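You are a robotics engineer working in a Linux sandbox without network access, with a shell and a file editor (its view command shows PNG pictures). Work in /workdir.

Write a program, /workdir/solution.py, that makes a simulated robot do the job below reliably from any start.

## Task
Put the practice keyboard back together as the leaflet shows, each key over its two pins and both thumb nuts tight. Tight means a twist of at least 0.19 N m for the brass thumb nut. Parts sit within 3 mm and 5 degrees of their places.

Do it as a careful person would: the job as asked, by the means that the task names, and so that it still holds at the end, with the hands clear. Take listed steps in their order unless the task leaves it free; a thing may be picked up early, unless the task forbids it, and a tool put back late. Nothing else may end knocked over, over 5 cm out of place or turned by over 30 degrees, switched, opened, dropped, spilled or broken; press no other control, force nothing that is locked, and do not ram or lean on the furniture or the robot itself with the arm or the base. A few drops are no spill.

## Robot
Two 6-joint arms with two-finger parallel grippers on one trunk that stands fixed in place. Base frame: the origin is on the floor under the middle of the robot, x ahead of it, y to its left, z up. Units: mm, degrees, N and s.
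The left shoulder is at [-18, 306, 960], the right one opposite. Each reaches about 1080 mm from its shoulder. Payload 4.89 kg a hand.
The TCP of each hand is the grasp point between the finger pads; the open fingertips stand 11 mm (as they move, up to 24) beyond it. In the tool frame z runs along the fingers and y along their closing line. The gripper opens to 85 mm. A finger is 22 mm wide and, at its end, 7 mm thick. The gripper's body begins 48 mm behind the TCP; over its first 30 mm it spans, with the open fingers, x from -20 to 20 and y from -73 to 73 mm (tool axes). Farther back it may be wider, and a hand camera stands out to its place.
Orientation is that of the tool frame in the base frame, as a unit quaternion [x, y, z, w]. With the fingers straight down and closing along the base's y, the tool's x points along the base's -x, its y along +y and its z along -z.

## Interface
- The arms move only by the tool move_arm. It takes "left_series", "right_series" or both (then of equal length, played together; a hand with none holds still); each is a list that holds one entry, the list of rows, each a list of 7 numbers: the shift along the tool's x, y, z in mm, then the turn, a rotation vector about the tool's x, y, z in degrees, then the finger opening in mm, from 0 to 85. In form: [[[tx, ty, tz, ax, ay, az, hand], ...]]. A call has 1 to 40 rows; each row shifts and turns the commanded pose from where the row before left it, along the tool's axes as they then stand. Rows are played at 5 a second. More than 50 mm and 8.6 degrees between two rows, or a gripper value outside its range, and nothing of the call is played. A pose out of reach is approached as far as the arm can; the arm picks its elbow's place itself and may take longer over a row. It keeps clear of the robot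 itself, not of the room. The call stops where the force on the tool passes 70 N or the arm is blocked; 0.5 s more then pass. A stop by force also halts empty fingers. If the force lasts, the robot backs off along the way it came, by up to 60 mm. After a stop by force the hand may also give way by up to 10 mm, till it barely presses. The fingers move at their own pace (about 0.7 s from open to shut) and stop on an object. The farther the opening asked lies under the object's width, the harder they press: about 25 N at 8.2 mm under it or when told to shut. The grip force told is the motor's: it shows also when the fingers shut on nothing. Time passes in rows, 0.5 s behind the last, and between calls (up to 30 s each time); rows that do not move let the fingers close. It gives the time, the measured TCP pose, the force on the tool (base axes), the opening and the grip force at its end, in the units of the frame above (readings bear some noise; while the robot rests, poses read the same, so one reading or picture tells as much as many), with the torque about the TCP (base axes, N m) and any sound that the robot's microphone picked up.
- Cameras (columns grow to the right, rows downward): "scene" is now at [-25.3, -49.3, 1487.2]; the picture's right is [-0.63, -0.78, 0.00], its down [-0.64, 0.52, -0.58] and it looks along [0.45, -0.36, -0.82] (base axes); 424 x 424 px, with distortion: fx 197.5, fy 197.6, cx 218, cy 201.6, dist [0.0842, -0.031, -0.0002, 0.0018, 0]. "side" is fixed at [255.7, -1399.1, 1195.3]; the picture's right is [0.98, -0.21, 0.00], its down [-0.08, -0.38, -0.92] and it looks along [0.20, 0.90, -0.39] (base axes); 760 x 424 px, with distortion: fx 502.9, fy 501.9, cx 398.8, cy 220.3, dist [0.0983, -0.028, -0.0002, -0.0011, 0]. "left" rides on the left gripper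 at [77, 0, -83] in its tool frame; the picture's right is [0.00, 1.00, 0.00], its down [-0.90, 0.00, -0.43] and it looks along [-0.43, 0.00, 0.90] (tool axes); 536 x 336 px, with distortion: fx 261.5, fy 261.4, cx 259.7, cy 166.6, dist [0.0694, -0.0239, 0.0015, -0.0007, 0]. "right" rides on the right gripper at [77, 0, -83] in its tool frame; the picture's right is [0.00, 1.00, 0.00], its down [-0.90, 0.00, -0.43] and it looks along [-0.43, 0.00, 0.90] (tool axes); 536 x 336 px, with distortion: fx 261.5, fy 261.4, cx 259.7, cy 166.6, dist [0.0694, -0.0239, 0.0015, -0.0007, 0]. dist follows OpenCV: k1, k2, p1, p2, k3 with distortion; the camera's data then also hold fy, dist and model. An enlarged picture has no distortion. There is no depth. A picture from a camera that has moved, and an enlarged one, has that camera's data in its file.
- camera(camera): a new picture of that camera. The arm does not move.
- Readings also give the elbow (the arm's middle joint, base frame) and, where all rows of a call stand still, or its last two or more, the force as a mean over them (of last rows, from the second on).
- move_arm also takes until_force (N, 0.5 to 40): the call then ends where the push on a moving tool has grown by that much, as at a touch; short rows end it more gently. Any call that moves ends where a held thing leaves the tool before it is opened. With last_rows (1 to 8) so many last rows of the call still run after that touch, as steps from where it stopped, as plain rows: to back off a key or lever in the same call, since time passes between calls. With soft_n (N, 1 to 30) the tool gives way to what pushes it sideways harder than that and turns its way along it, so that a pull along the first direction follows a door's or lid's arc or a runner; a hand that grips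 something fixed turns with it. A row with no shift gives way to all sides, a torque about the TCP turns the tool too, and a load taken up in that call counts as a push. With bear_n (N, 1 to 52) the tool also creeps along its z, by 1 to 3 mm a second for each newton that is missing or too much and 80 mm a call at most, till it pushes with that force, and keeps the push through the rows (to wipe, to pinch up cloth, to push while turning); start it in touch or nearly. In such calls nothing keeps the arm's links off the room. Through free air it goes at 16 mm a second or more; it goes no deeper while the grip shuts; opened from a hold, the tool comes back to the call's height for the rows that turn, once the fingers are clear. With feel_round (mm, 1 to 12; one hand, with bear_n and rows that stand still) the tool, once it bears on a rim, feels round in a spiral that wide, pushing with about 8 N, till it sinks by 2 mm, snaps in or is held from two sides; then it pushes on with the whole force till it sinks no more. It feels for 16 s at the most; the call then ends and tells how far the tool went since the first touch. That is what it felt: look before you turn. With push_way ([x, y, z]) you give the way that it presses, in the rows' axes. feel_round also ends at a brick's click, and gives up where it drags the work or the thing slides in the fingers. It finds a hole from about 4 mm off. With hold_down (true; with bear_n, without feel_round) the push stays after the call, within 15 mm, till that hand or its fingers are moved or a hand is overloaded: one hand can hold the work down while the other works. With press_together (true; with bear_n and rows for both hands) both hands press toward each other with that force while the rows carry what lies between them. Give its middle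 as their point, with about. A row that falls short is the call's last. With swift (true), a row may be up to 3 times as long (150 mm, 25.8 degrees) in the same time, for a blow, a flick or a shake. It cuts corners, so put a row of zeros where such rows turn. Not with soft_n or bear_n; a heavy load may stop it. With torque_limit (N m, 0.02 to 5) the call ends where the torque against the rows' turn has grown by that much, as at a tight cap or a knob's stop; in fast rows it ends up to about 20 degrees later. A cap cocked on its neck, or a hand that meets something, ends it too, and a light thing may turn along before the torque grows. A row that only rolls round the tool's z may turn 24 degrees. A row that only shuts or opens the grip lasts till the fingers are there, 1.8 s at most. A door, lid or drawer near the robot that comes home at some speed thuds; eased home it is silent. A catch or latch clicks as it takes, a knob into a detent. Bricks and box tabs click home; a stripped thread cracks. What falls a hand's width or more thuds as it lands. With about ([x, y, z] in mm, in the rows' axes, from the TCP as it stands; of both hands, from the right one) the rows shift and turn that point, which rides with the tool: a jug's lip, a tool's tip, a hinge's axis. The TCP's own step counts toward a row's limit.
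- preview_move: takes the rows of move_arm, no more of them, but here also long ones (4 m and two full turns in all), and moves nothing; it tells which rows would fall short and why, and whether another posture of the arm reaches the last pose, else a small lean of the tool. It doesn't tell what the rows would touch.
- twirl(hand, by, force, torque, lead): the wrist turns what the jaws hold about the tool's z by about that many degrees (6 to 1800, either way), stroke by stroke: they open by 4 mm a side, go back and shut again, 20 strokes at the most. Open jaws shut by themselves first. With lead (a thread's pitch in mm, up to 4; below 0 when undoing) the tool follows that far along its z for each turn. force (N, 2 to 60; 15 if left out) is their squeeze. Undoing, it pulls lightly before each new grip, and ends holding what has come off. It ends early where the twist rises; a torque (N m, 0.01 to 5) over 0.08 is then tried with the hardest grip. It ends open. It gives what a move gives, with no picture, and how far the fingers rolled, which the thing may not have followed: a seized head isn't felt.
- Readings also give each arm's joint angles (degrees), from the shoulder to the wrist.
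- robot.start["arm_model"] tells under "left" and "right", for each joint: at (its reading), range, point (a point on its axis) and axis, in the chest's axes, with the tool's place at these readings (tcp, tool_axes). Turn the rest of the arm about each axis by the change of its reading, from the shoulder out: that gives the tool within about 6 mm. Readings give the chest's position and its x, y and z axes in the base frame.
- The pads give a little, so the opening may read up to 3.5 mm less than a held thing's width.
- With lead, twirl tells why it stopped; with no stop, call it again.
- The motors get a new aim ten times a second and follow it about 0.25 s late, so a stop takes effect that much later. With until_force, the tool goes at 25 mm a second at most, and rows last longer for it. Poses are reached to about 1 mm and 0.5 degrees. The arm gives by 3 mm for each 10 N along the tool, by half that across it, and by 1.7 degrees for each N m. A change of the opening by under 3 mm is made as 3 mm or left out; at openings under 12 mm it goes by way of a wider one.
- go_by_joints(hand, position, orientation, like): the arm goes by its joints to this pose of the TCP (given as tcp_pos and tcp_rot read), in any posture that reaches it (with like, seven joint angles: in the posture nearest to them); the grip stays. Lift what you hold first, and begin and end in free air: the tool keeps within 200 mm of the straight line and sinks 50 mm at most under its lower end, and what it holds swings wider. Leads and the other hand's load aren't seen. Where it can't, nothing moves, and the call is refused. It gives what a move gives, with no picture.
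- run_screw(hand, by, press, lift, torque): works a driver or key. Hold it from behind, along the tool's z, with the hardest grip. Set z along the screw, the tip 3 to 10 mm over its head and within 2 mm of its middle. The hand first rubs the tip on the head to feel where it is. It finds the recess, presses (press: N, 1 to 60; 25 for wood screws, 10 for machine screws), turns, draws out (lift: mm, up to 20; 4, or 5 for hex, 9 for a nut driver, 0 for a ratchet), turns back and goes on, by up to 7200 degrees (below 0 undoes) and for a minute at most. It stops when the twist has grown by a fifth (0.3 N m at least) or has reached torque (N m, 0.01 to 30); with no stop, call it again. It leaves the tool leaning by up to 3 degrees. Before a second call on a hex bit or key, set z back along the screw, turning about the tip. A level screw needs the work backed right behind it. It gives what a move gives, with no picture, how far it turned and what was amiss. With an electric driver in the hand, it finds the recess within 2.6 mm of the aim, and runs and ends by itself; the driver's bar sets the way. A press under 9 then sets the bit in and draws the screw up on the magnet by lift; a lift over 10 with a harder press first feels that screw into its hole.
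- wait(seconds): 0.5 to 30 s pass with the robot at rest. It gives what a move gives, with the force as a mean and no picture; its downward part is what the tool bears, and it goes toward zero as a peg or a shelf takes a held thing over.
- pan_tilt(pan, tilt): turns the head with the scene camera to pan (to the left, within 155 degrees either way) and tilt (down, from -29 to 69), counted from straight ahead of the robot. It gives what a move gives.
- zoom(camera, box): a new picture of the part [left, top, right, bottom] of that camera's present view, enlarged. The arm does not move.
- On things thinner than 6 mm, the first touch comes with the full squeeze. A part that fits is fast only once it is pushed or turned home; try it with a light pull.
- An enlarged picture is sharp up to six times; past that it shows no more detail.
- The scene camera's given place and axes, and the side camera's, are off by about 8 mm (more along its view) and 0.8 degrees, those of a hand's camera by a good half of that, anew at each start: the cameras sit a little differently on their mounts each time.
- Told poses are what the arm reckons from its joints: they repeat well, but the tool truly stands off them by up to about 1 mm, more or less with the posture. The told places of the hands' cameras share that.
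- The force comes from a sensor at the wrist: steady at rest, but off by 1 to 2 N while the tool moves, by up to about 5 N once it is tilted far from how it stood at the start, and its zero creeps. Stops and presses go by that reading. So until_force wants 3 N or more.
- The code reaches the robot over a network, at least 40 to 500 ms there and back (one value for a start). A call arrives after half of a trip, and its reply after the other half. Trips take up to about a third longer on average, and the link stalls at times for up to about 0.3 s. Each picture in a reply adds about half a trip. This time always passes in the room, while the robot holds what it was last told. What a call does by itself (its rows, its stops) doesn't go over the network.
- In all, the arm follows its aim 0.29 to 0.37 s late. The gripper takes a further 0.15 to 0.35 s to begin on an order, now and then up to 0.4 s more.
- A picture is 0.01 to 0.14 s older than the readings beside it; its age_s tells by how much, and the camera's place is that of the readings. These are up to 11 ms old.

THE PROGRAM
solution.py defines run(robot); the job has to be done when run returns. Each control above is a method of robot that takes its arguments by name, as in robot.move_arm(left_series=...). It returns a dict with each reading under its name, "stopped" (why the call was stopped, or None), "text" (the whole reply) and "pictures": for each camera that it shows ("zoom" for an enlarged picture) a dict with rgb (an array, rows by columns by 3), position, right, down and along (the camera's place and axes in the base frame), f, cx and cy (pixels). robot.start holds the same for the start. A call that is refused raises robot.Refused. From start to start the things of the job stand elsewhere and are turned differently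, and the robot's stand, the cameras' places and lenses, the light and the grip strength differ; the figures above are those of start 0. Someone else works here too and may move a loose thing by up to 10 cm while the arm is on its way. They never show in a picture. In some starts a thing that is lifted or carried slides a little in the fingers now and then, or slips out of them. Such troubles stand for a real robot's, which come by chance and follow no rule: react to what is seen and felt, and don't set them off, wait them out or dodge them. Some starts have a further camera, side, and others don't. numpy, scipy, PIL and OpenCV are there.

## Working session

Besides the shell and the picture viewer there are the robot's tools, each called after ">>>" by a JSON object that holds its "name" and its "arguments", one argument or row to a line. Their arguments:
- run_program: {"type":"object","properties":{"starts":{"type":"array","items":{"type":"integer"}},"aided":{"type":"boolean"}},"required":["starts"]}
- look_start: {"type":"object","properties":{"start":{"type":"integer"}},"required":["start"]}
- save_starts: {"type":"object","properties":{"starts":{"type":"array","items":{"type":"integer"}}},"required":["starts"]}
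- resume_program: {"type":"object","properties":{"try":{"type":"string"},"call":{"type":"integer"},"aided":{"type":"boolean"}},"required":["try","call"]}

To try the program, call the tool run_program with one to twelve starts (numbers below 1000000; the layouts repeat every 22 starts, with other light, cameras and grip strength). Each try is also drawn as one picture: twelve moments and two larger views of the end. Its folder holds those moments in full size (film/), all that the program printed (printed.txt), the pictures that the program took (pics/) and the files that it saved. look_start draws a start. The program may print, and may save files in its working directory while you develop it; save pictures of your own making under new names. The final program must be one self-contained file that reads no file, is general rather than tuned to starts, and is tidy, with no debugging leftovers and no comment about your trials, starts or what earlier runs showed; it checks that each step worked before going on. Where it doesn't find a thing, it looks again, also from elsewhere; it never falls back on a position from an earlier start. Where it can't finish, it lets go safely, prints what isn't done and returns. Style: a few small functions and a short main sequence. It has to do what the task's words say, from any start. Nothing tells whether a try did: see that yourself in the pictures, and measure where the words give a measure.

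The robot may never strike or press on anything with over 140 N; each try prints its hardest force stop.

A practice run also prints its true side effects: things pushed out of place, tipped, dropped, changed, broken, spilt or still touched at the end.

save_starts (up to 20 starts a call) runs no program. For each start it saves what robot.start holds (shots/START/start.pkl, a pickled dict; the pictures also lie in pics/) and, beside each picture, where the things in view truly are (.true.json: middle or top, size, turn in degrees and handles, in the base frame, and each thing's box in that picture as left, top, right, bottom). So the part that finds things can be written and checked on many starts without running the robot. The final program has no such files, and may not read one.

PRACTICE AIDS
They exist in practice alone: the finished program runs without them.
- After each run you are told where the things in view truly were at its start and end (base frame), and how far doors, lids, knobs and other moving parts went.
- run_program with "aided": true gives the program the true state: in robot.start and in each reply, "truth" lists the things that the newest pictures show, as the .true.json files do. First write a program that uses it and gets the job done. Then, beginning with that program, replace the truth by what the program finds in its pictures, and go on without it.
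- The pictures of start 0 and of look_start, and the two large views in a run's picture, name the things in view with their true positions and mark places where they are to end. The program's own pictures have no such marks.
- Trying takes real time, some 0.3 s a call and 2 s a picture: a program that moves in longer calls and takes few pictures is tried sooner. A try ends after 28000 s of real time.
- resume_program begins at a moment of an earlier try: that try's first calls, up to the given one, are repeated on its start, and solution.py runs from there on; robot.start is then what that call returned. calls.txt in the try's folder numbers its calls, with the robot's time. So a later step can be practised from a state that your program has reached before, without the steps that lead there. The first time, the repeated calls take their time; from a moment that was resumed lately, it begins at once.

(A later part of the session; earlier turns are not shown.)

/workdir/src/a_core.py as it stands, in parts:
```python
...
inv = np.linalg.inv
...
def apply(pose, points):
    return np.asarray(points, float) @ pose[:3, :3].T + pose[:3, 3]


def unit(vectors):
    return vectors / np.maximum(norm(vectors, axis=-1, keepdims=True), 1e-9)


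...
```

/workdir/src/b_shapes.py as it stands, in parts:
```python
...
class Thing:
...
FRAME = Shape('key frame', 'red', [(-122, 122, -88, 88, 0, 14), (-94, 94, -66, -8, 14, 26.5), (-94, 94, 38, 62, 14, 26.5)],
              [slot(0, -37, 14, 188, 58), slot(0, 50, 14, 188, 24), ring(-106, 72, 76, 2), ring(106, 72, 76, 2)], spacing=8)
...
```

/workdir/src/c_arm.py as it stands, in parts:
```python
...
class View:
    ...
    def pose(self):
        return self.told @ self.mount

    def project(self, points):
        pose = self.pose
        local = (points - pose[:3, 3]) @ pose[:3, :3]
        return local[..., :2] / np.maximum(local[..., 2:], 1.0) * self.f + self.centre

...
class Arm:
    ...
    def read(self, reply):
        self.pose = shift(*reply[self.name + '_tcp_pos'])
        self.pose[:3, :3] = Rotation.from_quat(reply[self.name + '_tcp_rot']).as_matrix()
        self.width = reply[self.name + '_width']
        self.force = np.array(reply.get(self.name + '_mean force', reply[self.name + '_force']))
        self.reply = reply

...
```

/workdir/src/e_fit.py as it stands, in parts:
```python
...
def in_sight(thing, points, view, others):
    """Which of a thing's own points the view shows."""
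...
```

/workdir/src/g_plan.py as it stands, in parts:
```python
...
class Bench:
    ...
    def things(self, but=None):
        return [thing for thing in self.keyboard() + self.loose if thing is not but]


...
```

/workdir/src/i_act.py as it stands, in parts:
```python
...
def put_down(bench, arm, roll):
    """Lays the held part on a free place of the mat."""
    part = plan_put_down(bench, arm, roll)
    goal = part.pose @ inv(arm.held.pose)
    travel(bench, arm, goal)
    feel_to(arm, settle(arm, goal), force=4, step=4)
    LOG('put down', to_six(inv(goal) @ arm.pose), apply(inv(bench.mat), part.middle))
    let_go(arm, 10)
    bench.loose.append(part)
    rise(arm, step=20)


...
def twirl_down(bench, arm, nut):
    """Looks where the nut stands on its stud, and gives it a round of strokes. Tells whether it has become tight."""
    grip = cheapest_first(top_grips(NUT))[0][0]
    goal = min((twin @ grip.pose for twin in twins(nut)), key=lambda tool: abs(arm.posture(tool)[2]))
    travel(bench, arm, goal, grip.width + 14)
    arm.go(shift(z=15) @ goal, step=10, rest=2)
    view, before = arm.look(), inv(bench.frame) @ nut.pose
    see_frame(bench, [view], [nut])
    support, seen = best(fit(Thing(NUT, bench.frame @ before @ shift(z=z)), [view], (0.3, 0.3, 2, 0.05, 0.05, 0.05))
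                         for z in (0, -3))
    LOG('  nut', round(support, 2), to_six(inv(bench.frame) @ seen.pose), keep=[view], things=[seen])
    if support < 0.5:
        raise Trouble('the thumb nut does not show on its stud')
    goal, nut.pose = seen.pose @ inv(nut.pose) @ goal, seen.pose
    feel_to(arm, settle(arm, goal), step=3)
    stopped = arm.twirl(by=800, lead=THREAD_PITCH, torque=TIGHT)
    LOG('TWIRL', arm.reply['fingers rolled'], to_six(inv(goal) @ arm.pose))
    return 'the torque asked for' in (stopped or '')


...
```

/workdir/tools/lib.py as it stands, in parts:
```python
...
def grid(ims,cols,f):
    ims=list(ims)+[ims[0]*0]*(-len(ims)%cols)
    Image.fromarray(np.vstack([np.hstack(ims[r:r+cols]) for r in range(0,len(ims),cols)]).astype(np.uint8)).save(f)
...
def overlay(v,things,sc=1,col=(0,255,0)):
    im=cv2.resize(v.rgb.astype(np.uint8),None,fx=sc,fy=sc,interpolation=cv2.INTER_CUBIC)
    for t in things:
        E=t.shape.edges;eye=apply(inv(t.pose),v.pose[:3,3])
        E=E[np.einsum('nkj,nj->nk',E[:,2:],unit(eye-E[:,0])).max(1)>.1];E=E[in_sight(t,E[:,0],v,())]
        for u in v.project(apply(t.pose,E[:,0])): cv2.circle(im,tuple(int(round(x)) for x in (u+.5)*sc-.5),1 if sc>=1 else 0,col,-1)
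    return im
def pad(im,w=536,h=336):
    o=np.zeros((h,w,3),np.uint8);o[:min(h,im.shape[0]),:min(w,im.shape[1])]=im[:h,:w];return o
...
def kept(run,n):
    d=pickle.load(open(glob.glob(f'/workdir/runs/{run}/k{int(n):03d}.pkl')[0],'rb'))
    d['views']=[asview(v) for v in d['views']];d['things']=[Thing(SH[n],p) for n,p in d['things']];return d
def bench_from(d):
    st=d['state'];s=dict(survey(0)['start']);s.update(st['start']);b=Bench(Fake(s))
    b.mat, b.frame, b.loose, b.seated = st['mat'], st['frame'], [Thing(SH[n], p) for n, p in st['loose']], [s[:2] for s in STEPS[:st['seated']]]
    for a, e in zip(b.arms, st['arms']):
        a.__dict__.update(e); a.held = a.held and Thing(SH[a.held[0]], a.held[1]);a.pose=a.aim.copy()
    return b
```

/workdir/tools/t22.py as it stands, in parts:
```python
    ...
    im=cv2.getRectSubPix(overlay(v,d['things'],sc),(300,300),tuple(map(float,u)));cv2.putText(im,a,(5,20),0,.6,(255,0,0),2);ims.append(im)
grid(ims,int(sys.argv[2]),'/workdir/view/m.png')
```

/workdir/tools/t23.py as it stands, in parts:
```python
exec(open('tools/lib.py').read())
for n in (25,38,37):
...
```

```bash
cd /workdir && cat > tools/digest.py <<'E'
import sys,glob,re
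# digest.py RUN: one line per start with the troubles by step
for f in sorted(glob.glob(f'/workdir/runs/{sys.argv[1]}*/log.txt'),key=lambda f:int(re.findall(r'start(\d+)',f)[0])):
    out=[];step='';L=open(f).read().splitlines()
    for l in L:
        t=l.split('] ',1)[-1]
        if 'STEP' in t: step=' '.join(t.split()[2:4])
        elif 'TROUBLE' in t or 'heard' in t or ('!' in t[:5] and 'as was asked' not in t and 'torque asked' not in t) or t.startswith(('put down','felt')):
            t=re.sub(r"TROUBLE |the |; the commanded.*one|\[\]|array|dot key|stopped in row|move_arm",'',t).strip()
            if t.startswith('put down'): t='put'
            if t.startswith('!') and 'left tool' in t and 'heard' not in t: continue
            out.append((f'\n  <{step}> ' if step else '')+t[:95]);step=''
    print(f.split('/')[3],' | '.join(out),'\n  =>',[l for l in L if l.strip()][-1][:100])
E
python tools/digest.py 019
```

```text
019_start0 
  <17 thumb> thumb nut is no longer where it was | key frame does not show clearly [([-105.6 ,   72.24,  107.46])] | put | thumb nut is not where it was expected | key frame does not show clearly [([-106.1 ,   71.4 ,  107.08])] | put | thumb nut is not where it was expected | thumb nut is not where it was expected | thumb nut is not where it was expected | thumb nut was not found | thumb nut was not found 
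  => <run_path>.Trouble: the thumb nut could not be seated
019_start1 
  <4 green> green  does not go over its pins [([-15.71,  11.  ,  99.25])] | put | green  is no longer where it was | green  is not where it was expected | 
  <7 purple> purple  is not where it was expected | purple  is not where it was expected | 
  <14 cheek> cheek block does not go over its pins [([-106.03,    9.72,  134.01])] | put | 
  <15 cheek> cheek block does not go over its pins [([105.79,  11.35, 133.27])] | put | cheek block does not go over its pins [([105.74,  10.67, 132.37])] | put | cheek block does not go over its pins [([106.08,   9.23, 132.77])] | put | 
  <16 rail> put | rail does not go over its pins [([-40.67,  72.25, 112.34])] | put | 
  <17 thumb> put | !   3 (right hand): it sank and bears again, or is held from two sides; commanded pos | felt 4.8 | 
  <18 thumb> put 
  => SystemError: dev time limit
019_start2 
  <0 contact> contact strip is no longer where it was | contact strip is not where it was expected | 
  <15 cheek> fingers met something on their way to cheek block [([-361.88, -136.52,  147.74])] | put | fingers met something on their way to cheek block [([-359.83, -136.62,  147.54])] | put | fingers met something on their way to cheek block [([-360.97, -137.91,  147.74])] | put | fingers met something on their way to cheek block [([-361.17, -138.61,  148.54])] | put | fingers met something on their way to cheek block [([-361.4 , -139.17,  147.54])] | put | fingers met something on their way to cheek block [([-361.97, -138.  ,  147.44])] | put | fingers met something on their way to cheek block [([-361.44, -139.62,  148.24])] | put | fingers met something on their way to cheek block [([-361.01, -137.77,  146.24])] | put | fingers met something on their way to cheek block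 [([-361.63, -138.21,  146.54])] | put 
  => <run_path>.Trouble: the cheek block could not be seated
019_start9 
  <0 contact> fingers missed contact strip | contact strip is not where it was expected | fingers cannot get at contact strip | fingers cannot get at contact strip | fingers cannot get at contact strip | fingers cannot get at contact strip | fingers cannot get at contact strip | fingers cannot get at contact strip | fingers cannot get at contact strip 
  => <run_path>.Trouble: the contact strip could not be seated
019_start12 
  <0 contact> put | 
  <16 rail> put | 
  <17 thumb> thumb nut could not be lined up [([-106.  ,   71.85,  107.21])] | put | thumb nut could not be lined up [([-106.03,   71.81,  107.95])] | put | thumb nut is not where it was expected | key frame does not show clearly [([-104.47,   71.18,  106.78])] | put | thumb nut is not where it was expected | thumb nut is not where it was expected | thumb nut is not where it was expected | thumb nut is not where it was expected | thumb nut is not where it was expected 
  => <run_path>.Trouble: the thumb nut could not be seated
019_start13 
  <0 contact> fingers missed contact strip | 
  <7 purple> purple  is not where it was expected | 
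  <11 black> key frame does not show clearly [([ -3.77,  30.68, 140.14])] | put | black key is not where it was expected | key frame does not show clearly [([ -3.3 ,  29.03, 136.95])] | put | black key is not where it was expected | key frame does not show clearly [([ -2.59,  29.16, 137.25])] | put | black key is not where it was expected | fingers met something on their way to black key [([ -90.3 , -271.77,  125.91])] | put | black key is not where it was expected 
  => <run_path>.Trouble: the black key could not be seated
019_start14 
  <3 yellow> yellow  is not where it was expected | 
  <7 purple> fingers met something on their way to purple | fingers met something on their way to purple | fingers met something on their way to purple | fingers met something on their way to purple  [([-105.27,  104.91,  144.03])] | put | !   35 (right hand): force on tool passed its limit at 87 N (readings are fro | right arm was  35 (right hand): force on tool passed its limit at 87 N (readings are from after | put | purple  is not where it was expected | 
  <8 wide> wide red  does not go over its pins [([81.93,  8.59, 98.89])] | put | 
  <10 black> black key does not go over its pins [([-44.4 ,  29.48, 106.44])] | put | black key does not go over its pins [([-44.31,  28.48, 105.44])] | put | 
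  <11 black> black key does not go over its pins [([ -2.73,  30.11, 104.97])] | put | 
  <12 black> black key does not go over its pins [([ 24.12,  29.67, 107.46])] | put | fingers met something on their way to black key | fingers met something on their way to black key | fingers met something on their way to black key | fingers met something on their way to black key | fingers met something on their way to black key | fingers met something on their way to black key 
  => <run_path>.Trouble: the black key could not be seated
019_start17 
  <3 yellow> fingers met something on their way to yellow | yellow  is not where it was expected | 
  <13 black> put | 
  <17 thumb> !   3 (right hand): it sank and bears again, or is held from two sides; commanded pos | felt 3.8 | 
  <18 thumb> key frame does not show clearly [([107.07,  72.96, 107.09])] | put | key frame does not show clearly [([105.55,  72.1 , 117.38])] | put | key frame does not show clearly [([105.25,  71.99, 118.08])] | put | key frame does not show clearly [([105.56,  71.26, 106.28])] | put | key frame does not show clearly [([105.97,  71.69, 118.68])] | put | key frame does not show clearly [([105.81,  72.08, 106.75])] | put | thumb nut could not be lined up [([105.4 ,  71.81, 106.83])] | put | thumb nut is no longer where it was | thumb nut is no longer where it was 
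  => <run_path>.Trouble: the thumb nut could not be seated
```

```bash
cd /workdir && for s in 1 14; do echo "start $s lowered:"; grep -E "lowered|as was asked|down " runs/019_start$s/log.txt | sed -E 's/^\[[^]]*\] +//; s/! move_arm stopped in row ([0-9]+).*/!\1/; s/lowered ([-0-9.]+) drop ([0-9.]+).*/L\1(\2)/; s/^down \[ *([-0-9.]+) +([-0-9.]+) +([-0-9.]+).*/D\3/; s/put down.*/P/' | tr '\n' ' '; echo; done; sed -n '/STEP 12/,$p' runs/019_start14/log.txt | grep -vE "frame|held|miss" | sed -n '2,26p' | cut -c1-150; sed -n '/STEP 15/,$p' runs/019_start2/log.txt | sed -n 2,12p | cut -c1-200
```

```text
start 1 lowered:
D-0.67 L3.1(0.5) D0.19 L2.1(0.5) D-0.08 L1.9(3.5) D-0.59 L1.3(3.5) D-0.12 !9 L-12.4(6.5) !11 L-12.1(6.5) !10 L-11.3(6.5) P D0.94 L1.2(6.5) D-0.24 L2.2(3.5) D0.6 L1.7(3.5) D0.36 L1.9(3.5) D-0. L1.1(6.5) D0.42 L3.0(0.5) D-0.16 L2.8(0.5) D0.53 L2.9(0.5) D0.16 L1.5(1.5) D-0.35 L2.0(3.5) D0.32 !5 L-53.1(5) !8 L-53.2(5) L-0.4(5) !25 P D-0.19 L0.7(5) D0.11 !5 L-53.3(5) !7 L-54.5(5) !6 L-53.4(5) !25 P D-0.33 !21 L-25.4(5) !8 L-52.9(5) !7 L-52.9(5) !24 P D-0.07 !21 L-26.5(5) !22 L-25.7(5) !21 L-26.0(5) P D-0.18 L0.6(5) D-0.98 P D0.18 !5 L-21.1(3.5) L2.2(3.5) D-0.25 !6 L-22.4(0.5) !8 L-20.5(0.5) !7 L-21.9(0.5) P D-0.29 !6 L-20.5(3.5) !8 L-20.7(3.5) L1.6(3.5) D0.15 P D0.3 !6 L-3.7(2.5) D-0.59 P D-0.19 
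start 14 lowered:
D0.46 L1.4(5) D0.52 L3.1(0.5) D-0.43 L1.5(3.5) D0.03 L2.9(3.5) D-0.73 L1.3(6.5) D-0.65 L1.6(3.5) D0.39 L1.7(3.5) !8 D-3.91 !9 D-3.61 !9 D-3.7 !9 D-1.55 D-186.02 !24 P D-0.53 D0.07 D0.31 !24 P D-0.8 L1.5(3.5) D0.28 !10 L-12.1(6.5) !12 L-11.4(6.5) !11 L-10.5(6.5) P D-0.67 !10 L-10.6(6.5) L0.1(6.5) D-0.86 L1.5(0.5) D0.36 !10 L-15.1(0.5) !11 L-17.1(0.5) !11 L-15.0(0.5) P D0.19 !8 L-16.2(0.5) !11 L-16.7(0.5) !6 L-23.3(0.5) P D0.05 L2.4(0.5) D0.38 !9 L-15.9(0.5) !11 L-16.9(0.5) !11 L-15.2(0.5) P D0.11 L2.1(0.5) D-0.58 !9 L-16.1(3.5) !10 L-17.1(3.5) !9 L-15.5(3.5) P D-0.01 L1.9(3.5) !9 D-2.55 !9 L-15.3(1.5) !11 L-15.3(1.5) L2.0(1.5) !9 D-4.07 !9 D-3.88 !9 D-4.91 !9 D-4.32 !9 D-4.08 !9 D-3.95 
[676|1354|1654] close 0.65 [ 0.29 -0.34 -0.16  0.03 -0.19 -0.18] at [176. -94.  15.] 0 #143
[679|1358|1659] pregrasp right (30, 9, 180, 0, 0, 0) 14 0.76 [-0.08  0.01 -0.93  0.3  -0.03  0.07] #144
[681|1362|1662]    down [-0.72 -0.18 -0.58 -0.11  0.07 -0.24]
[682|1364|1664]    closed 10.9 [ 0.21 -0.5   0.59]
[690|1376|1686]    ! move_arm stopped in row 9 (right hand): the force on the tool changed by as much as was asked; the commanded  []
[690|1376|1686] lowered -16.1 drop 3.5 [ 0.1 -0.2  1.8]
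[697|1386|1703]    ! move_arm stopped in row 10 (right hand): the force on the tool changed by as much as was asked; the commanded []
[697|1386|1703] lowered -17.1 drop 3.5 [ 0.3 -0.8  1.5]
[704|1394|1721]    ! move_arm stopped in row 9 (right hand): the force on the tool changed by as much as was asked; the commanded  []
[704|1394|1721] lowered -15.5 drop 3.5 [ 0.2 -0.8  1.8]
[705|1396|1725] TROUBLE the black key does not go over its pins [array([ 24.12,  29.67, 107.46])]
[710|1409|1741] put down [ 0.81  0.63 -1.36 -0.26  0.    0.02] [-240.     0.    15.5]
[716|1419|1750] close 0.75 [ 0.33  1.56 -0.01 -0.16  0.36 -0.31] at [-241.    1.   15.] 0 #154
[721|1433|1761] pregrasp left (30, 9, 180, 0, 0, 0) 14 0.63 [-0.14 -0.32 -0.97  0.41  0.02  0.  ] #155
[723|1437|1764]    down [-1.02 -0.81 -0.01 -0.22  0.06 -0.02]
[724|1438|1765]    closed 11.2 [-1.17 -0.63  2.38]
[734|1453|1790] lowered 1.9 drop 3.5 [-1.5 -0.4  2.2]
[742|1470|1806] seated 0.4 [ 1.2   2.35 -2.04  2.84 -0.78 -0.47] [1.86 2.44 3.69] #160
[746|1478|1812] close 0.74 [ 0.62 -0.14 -0.65  0.99 -2.2   0.51] at [-83.   4.  45.] 0 #161
[751|1492|1823] pregrasp left (30, 7, 180, -20, 0, 0) 14 0.61 [-0.39  0.15 -0.08  0.05  0.03 -0.04] #162
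[753|1496|1830]    ! move_arm stopped in row 9 (left hand): the force on the tool changed by as much as was asked; the commanded p []
[753|1496|1830]    down [-0.5   0.29 -2.55  0.47 -0.26 -0.07]
[754|1498|1837]    closed 10.9 [-1.36 -0.28  2.55]
[764|1517|1875]    ! move_arm stopped in row 9 (left hand): the force on the tool changed by as much as was asked; the commanded p []
[764|1517|1875] lowered -15.3 drop 1.5 [-2.6  0.6  1.2]
[495|884|1100] close 0.81 [ 0.04 -0.57 -0.18  0.61  2.4  -0.18] at [-470.   88.    1.] -90 #126
[498|890|1107] pregrasp left (0, 9, 0, 0, -90, 0) 14 0.72 [-0.37  0.49 -0.21 -0.04 -0.01 -0.22] #127
[500|894|1111]    down [ 0.2  -0.01  0.06 -0.25  0.09  0.42]
[501|896|1114]    closed 34.4 [0.19 0.09 0.75]
[505|901|1125]    held 0.73 0.54 [-0.66  0.53 -0.66 -0.39 -0.    0.1 ] #128
[509|911|1142]    down [ -44.6   -13.4  -181.17    7.52   -1.33   18.61]
[509|911|1142] TROUBLE the fingers met something on their way to the cheek block [array([-361.88, -136.52,  147.74])]
[517|927|1170] put down [ 0.98  0.58  0.08 -0.06  0.1  -0.26] [-360. -100.   11.]
[525|943|1188] close 0.68 [-1.36  0.31 -0.38 -0.3   0.86  0.24] at [-360. -100.   12.] -90 #129
[530|956|1203] pregrasp left (0, 9, 0, 0, -90, 0) 14 0.74 [ 1.29 -0.65 -0.63 -0.09 -0.04 -0.73] #130
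[532|960|1207]    down [ 0.38  0.27 -0.18 -0.09  0.17  0.13]
```

```bash
cd /workdir && export OMP_NUM_THREADS=1; for s in 1 14 13; do grep calib runs/019_start$s/log.txt | cut -c12-;  grep -E "pregrasp|seated|pins" runs/019_start$s/log.txt | sed -E 's/^\[[^]]*\] +//; s/pregrasp (.)[a-z]* \([-0-9]+, [0-9.]+, ([0-9]+).*/\1\2/; s/seated ([0-9.]+) \[ *([-0-9.]+) +([-0-9.]+).*/S\1(\2,\3)/; s/TROUB.*/X/' | tr '\n' ' ' | cut -c1-900; echo; done; sed -n '/STEP 15/,$p' runs/019_start1/log.txt | sed -n 6,26p | cut -c12-120
```

```text
calibrate left 6 6 [-3.93 -1.09  5.3  -0.12  0.22 -0.4 ] [676.46 -75.67 762.03   0.04   0.19  53.74]
 calibrate right 6 6 [-0.82 -5.13 -8.11  0.08 -0.1   0.32] [676.1  -76.26 761.95   0.05   0.21  53.79]
r180 S0.82(0.23,-0.78) l180 S0.83(0.36,0.63) l180 S0.8(-0.01,-0.16) l180 S0.8(-0.13,0.55) l180 X l180 l180 S0.85(-0.12,0.35) l180 S0.86(-0.22,0.44) l180 S0.89(0.23,-0.11) l180 S0.86(-0.11,0.12) l180 S0.87(0.44,-0.3) r180 S0.73(-0.06,-0.16) r180 S0.73(0.25,0.71) r180 S0.72(-0.1,-0.32) r180 S0.73(0.59,-0.83) r180 S0.74(0.19,-0.57) l180 X r180 S0.81(0.5,-0.08) l180 X l180 X l180 X l180 S0.87(-0.94,-0.31) r180 r180 S0.8(-0.48,-2.8) r180 X l180 S0.8(-1.28,-1.15) r180 r180 S0.77(0.62,-0.96) r180 r180 

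calibrate left 6 6 [ 1.51 -2.06  0.96  0.15 -0.62  0.1 ] [661.99 -10.58 762.02   0.14   0.05  34.89]
 calibrate right 6 6 [-1.98  1.03  2.45 -0.22  0.04  0.37] [662.13 -10.95 762.     0.11   0.09  34.86]
r180 S0.84(-0.19,0.59) l180 S0.87(-0.38,0.13) l180 S0.9(-0.24,-0.02) l180 S0.9(-0.36,0.96) l180 S0.91(-0.3,0.9) l180 S0.89(-0.55,0.5) l180 S0.89(-0.06,-0.38) l0 l0 l0 l0 l0 l0 S0.85(-0.11,-0.84) l180 X l180 S0.92(0.26,-0.33) r180 S0.74(-0.66,-0.09) r180 X l180 X l180 S0.78(-0.48,0.09) r180 X l180 S0.78(-0.03,-0.32) r180 X l180 S0.4(1.2,2.35) l180 S0.0(0.,-0.) l180 l180 l180 l180 l180 l180     raise Trouble(f'the {shape.name} could not be seated') <run_path>.Trouble: the black key could not be seated 

calibrate left 6 6 [-2.26  1.73 -8.73 -0.01  0.17 -0.12] [ 688.88 -119.09  762.3     0.19   -0.45 -134.24]
 calibrate right 6 6 [3.19 2.57 1.   0.18 0.36 1.02] [ 689.47 -119.27  762.62    0.2    -0.35 -134.16]
r180 r180 S0.79(0.21,0.38) l180 S0.84(-0.5,0.54) l180 S0.83(-0.34,0.88) l180 S0.85(-0.68,0.18) l180 S0.83(-0.69,0.7) l180 S0.85(-0.07,0.98) l180 S0.85(-0.29,1.08) l0 S0.87(0.5,-0.4) r180 S0.88(0.34,0.03) r180 S0.74(-0.34,0.49) r180 S0.68(0.03,0.38) r180 S0.27(1.08,-0.92) r180 r180 r180 r0     raise Trouble(f'the {shape.name} could not be seated') <run_path>.Trouble: the black key could not be seated 

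478]    held 0.82 0.8 [0.25 0.74 0.8  0.5  0.02 0.01] #130
478]    frame 0.81 [-0.    0.07  0.    0.   -0.    0.01]
478]    miss [ 0.67  0.75 13.6 ]
482]    held 0.82 0.82 [ 0.43  0.56  0.51  0.39  0.03 -0.  ] #131
482]    frame 0.81 [-0.   -0.09 -0.   -0.    0.   -0.  ]
482]    miss [0.17 0.21 0.14]
488]    ! move_arm stopped in row 5 (left hand): the force on the tool changed by as much as was asked; the c
488] lowered -53.3 drop 5 [-0.3 -0.2 -0.5]
492]    held 0.82 0.81 [0.66 0.62 0.51 0.45 0.04 0.  ] #132
492]    frame 0.81 [ 0.   -0.03 -0.   -0.   -0.    0.01]
492]    miss [0.36 0.12 4.43]
495]    held 0.81 0.82 [0.65 0.78 0.38 0.61 0.02 0.  ] #133
495]    frame 0.81 [-0.    0.12  0.    0.    0.   -0.01]
495]    miss [0.6  0.8  0.58]
498]    held 0.82 0.82 [ 0.55  0.59  0.44  0.52  0.03 -0.  ] #134
498]    frame 0.81 [ 0.   -0.03 -0.   -0.   -0.    0.02]
498]    miss [0.23 0.13 0.49]
504]    ! move_arm stopped in row 7 (left hand): the force on the tool changed by as much as was asked; the c
504] lowered -54.5 drop 5 [ 0.5 -0.5  0.9]
508]    held 0.83 0.83 [ 0.44  0.66  0.04  0.7   0.01 -0.01] #135
508]    frame 0.81 [-0.    0.03  0.    0.    0.   -0.02]
```

```bash
cd /workdir && export OMP_NUM_THREADS=1; cat > tools/t24.py <<'E'
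exec(open('tools/lib.py').read())
ims=[]
for a in sys.argv[1:]:
    run,n,*k=a.split(':');d=kept(run,n);v=d['views'][int(k[0]) if k else 0];b=bench_from(d);t=Thing(FRAME,b.frame)
    im=v.rgb.astype(np.uint8).copy();E=FRAME.edges;eye=apply(inv(t.pose),v.pose[:3,3])
    E=E[np.einsum('nkj,nj->nk',E[:,2:],unit(eye-E[:,0])).max(1)>.1];E=E[in_sight(t,E[:,0],v,b.things()[1:]+d['things'])]
    for u in v.project(apply(t.pose,E[:,0])): cv2.circle(im,tuple(int(round(x)) for x in u),1,(0,255,0),-1)
    im=pad(im);cv2.putText(im,a,(5,20),0,.6,(255,0,0),2);ims.append(im)
grid(ims,3,'view/m.png')
E
f(){ grep -B3 "$2" runs/019_start$1/log.txt | grep held | sed -n ${3:-1}p | sed 's/.*#//'; }
python tools/t24.py 019_start1:131 019_start14:147 019_start13:$(f 13 "show clearly") 019_start0:$(f 0 "show clearly") 019_start17:$(f 17 "show clearly") 019_start14:160
```

```text
(no output)
```

View /workdir/view/m.png

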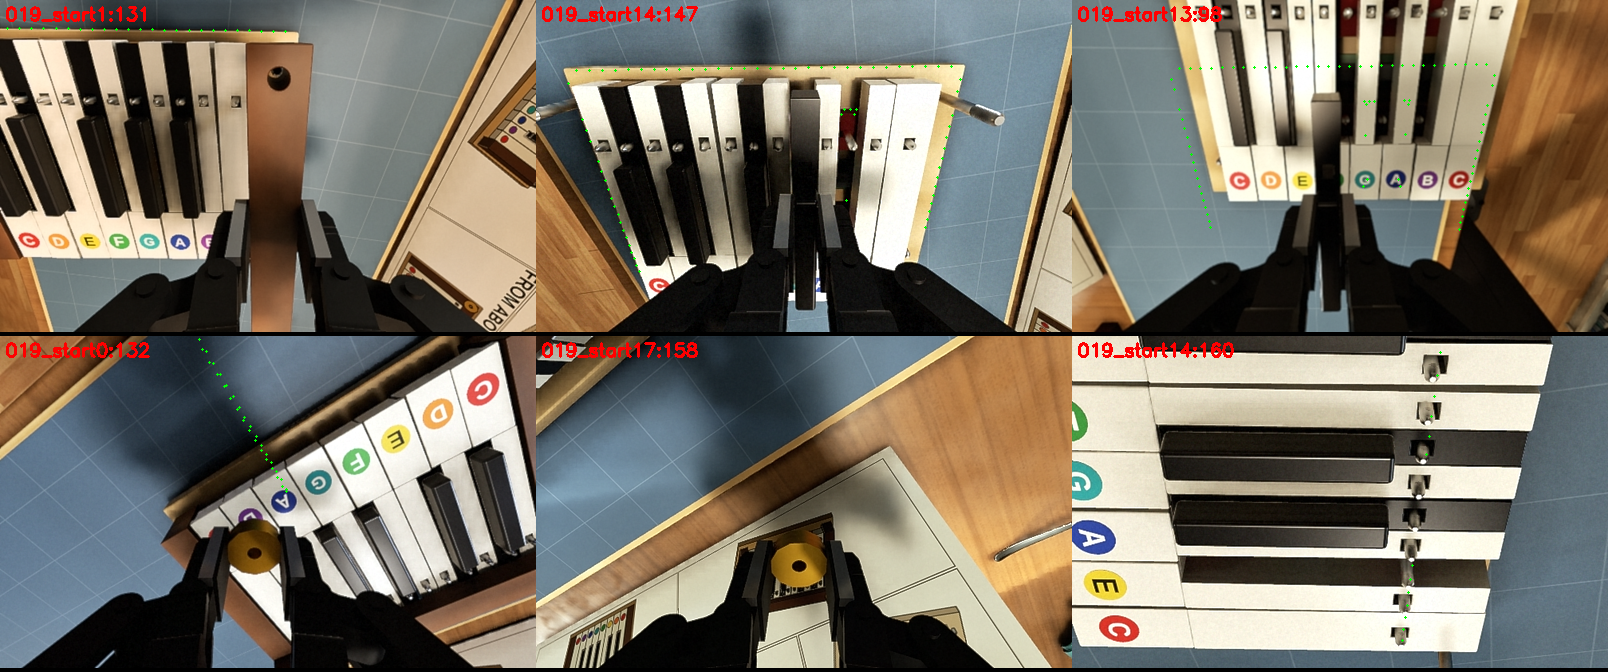

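```bash
cd /workdir && export OMP_NUM_THREADS=1; g(){ sed -n "/STEP $2 /,\$p" runs/019_start$1/log.txt | grep -E "close |stock|pregrasp|closed|gone|87 N" | head -$3 | sed -E 's/^\[([0-9]+)[^]]*\] +/\1 /; s/ +/ /g' | cut -c1-130; echo; }; grep -m1 stock runs/019_*/log.txt | sed 's/.*start//; s/log.*stock//' | tr '\n' ' '; echo; g 1 7 5; g 13 7 3; g 14 3 3; g 14 7 3; g 9 0 6; g 0 17 12; g 17 3 5; grep -B4 -m1 "87 N" runs/019_start14/log.txt | cut -c1-140
```

```text
0/ 19 sought 19 #1 1/ 19 sought 19 #1 12/ 19 sought 19 #1 13/ 19 sought 19 #1 14/ 19 sought 19 #1 17/ 19 sought 19 #1 2/ 19 sought 19 #1 9/ 19 sought 19 #1 
306 close 0.51 [ 0.05 4.89 1.21 -0.34 -8.36 1.15] at [-89. 196. 9.] 90 #62
314 stock 18 sought 1 #63
348 stock 19 sought 1 #64
354 close 0.43 [ 0.73 1.78 0.8 -0.64 -4.63 -0.39] at [-87. 195. 9.] 90 #65
362 stock 19 sought 1 #66

254 close 0.41 [ 5.71 1.33 -1.46 0.9 13.76 1.55] at [-68. 195. 3.] -90 #52
262 stock 19 sought 1 #53
268 close 1.16 [-0.05 0.01 -0.36 -0.2 -0.85 0.08] at [-181. 95. 10.] 0 #54

134 close 0.45 [ 3.96 0.84 5.35 10.41 0.49 -176.79] at [-53. 202. 10.] -90 #24
140 stock 19 sought 1 #25
148 close 0.73 [-0.3 -0.42 -0.1 -0.04 -0.96 -0.01] at [-219. 95. 10.] 0 #26

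258 close 0.67 [-1.77 0.52 -0.56 0.52 2.49 -1.57] at [-500. -117. 3.] -90 #53
261 pregrasp left (0, 9, 0, 0, -90, 0) 14 0.8 [-0.24 -0.35 -0.01 0.17 -0.02 0.41] #54
270 close 0.66 [ 0.51 0.06 -0.06 -0.01 -0.13 -0.03] at [-500. -117. 3.] -90 #55

52 close 1.07 [ 0.86 0.24 -0.66 -0.52 -0.55 -0.49] at [328. 150. 4.] 0 #3
55 pregrasp right (-50, 7, 0, -38, 0, 55) 14 0.85 [ 0.14 0.21 0.41 -0.04 -0.01 0.09] #4
58 closed 0.0 [ 0.18 -0.41 2.84]
64 close 0.36 [ -7.74 11.11 13.26 3.03 -90.48 3.15] at [340. 161. 13.] 90 #5
70 stock 19 sought 1 #6
74 close 1.07 [ 1.71 -0.85 -1.81 -0.64 -0.32 -0.57] at [346. 185. 5.] 0 #7

454 close 0.81 [-0.69 0.86 0.59 1.97 -0.33 -0. ] at [382. 153. 7.] 0 #124
457 pregrasp right (0, 9, 180, 0, 0, 0) 14 0.12 [-0.72 0.99 -0.13 -0. 0. -0. ] #125
464 close 0.81 [-0.5 0.83 -0.22 1.11 0. -0. ] at [204. 148. 7.] 0 #126
467 pregrasp right (0, 9, 180, 0, 0, 0) 14 0.62 [-0.33 -0.07 0.02 -0.04 0.04 0. ] #127
470 closed 24.9 [-0.53 0.17 0.84]
492 close 0.33 [ 8.91 5.8 1.44 -0.05 -1.07 0. ] at [49. -0. 7.] 0 #133
498 stock 19 sought 1 #134
504 close 0.81 [-2.6 -0.18 1.69 1.16 1.44 -0. ] at [319. 127. 7.] 0 #135
507 pregrasp right (0, 9, 180, 0, 0, 0) 14 0.72 [-0.19 -0.42 0.01 -0.16 0.04 0. ] #136
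510 closed 25.6 [-0.64 -0.11 1.13]
526 close 0.35 [ 0.89 3.53 12.59 5.33 91.18 -5.38] at [ 73. -19. 12.] -90 #139
532 gone thumb nut

108 close 1.14 [ 0.41 0.01 -0.28 -0.13 -1.21 0.05] at [-404. -95. 10.] 0 #23
111 pregrasp right (10, 9, 180, 0, 0, 0) 14 0.89 [ 0.06 -0.27 -0.04 -0.05 -0.02 0.02] #24
120 close 0.22 [ 12.89 -12.49 8.28 -0.76 -90.01 0.09] at [-402. -107. 9.] 90 #25
126 stock 19 sought 1 #26
132 close 1.12 [-0.53 -0.19 0.23 0.06 1.1 0.02] at [-381. -76. 10.] 0 #27

[308|627|700]    down [  50.83   13.66 -186.02   -8.35    3.43   37.28]
[308|627|700] TROUBLE the fingers met something on their way to the purple dot key [array([-105.27,  104.91,  144.03])]
[316|649|730]    ! move_arm stopped in row 24 (left hand): the force on the tool changed by as much as was asked; the commanded  []
[316|649|730] put down [-1.09  0.59 -1.46  0.13  0.3  -0.05] [-220.    -80.     11.25]
[321|668|748]    ! move_arm stopped in row 35 (right hand): the force on the tool passed its limit at 87 N (the readings are fro []
```

```bash
cd /workdir && export OMP_NUM_THREADS=1; cat > tools/t25.py <<'E'
exec(open('tools/lib.py').read())
ims=[]
for a in sys.argv[2:]:
    run,n,*k=a.split(':');d=kept(sys.argv[1]+'_start'+run,n);v=d['views'][int(k[0]) if k else 0]
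    sc=min(400/v.size[0],280/v.size[1]);im=pad(cv2.resize(overlay(v,d['things'],1),None,fx=sc,fy=sc,interpolation=cv2.INTER_AREA),400,280);cv2.putText(im,a,(5,20),0,.6,(255,0,0),2);ims.append(im)
grid(ims,4,'view/m.png')
E
python tools/t25.py 019 1:62 14:26 14:53 14:53:1 14:54 9:3 9:4 9:7 0:133 0:139 17:24 17:25; sed -n '316,322p' runs/019_start14/calls.txt; grep -A8 -m1 "87 N" runs/019_start14/log.txt | cut -c1-260 | sed -n 2,3p; sed -n '/STEP 7 /,$p' runs/019_start14/log.txt | grep -m3 " down" | cut -c1-80; grep -A2 "#24$" runs/019_start17/log.txt | cut -c1-80|tail -2
```

```text
316 649.3 s move_arm
317 651.2 s move_arm
318 653.0 s move_arm
319 654.7 s move_arm
320 660.2 s move_arm
321 668.1 s move_arm
322 669.7 s move_arm
[321|668|748] TROUBLE the right arm was stopped in row 35 (right hand): the force on the tool passed its limit at 87 N (the readings are from after the stop); the commanded pose is now the measured one []
[328|679|757] close 0.78 [   0.95   -0.35   19.62   -0.44 -179.9     0.02] at [-220.  -80.   12.] -90 #62
[263|536|606]    down [ 0.63  1.27 -3.91  0.21 -0.02  0.45]
[275|558|627]    down [-0.06  1.01 -3.61 -0.23 -0.07  0.21]
[287|580|647]    down [ 0.09  0.26 -3.7   0.03 -0.15  0.15]
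[113|194|260]    ! move_arm stopped in row 9 (right hand): the force on the tool
[113|194|260]    down [-0.85 -0.41 -8.33 -0.22 -0.02  0.42]
```

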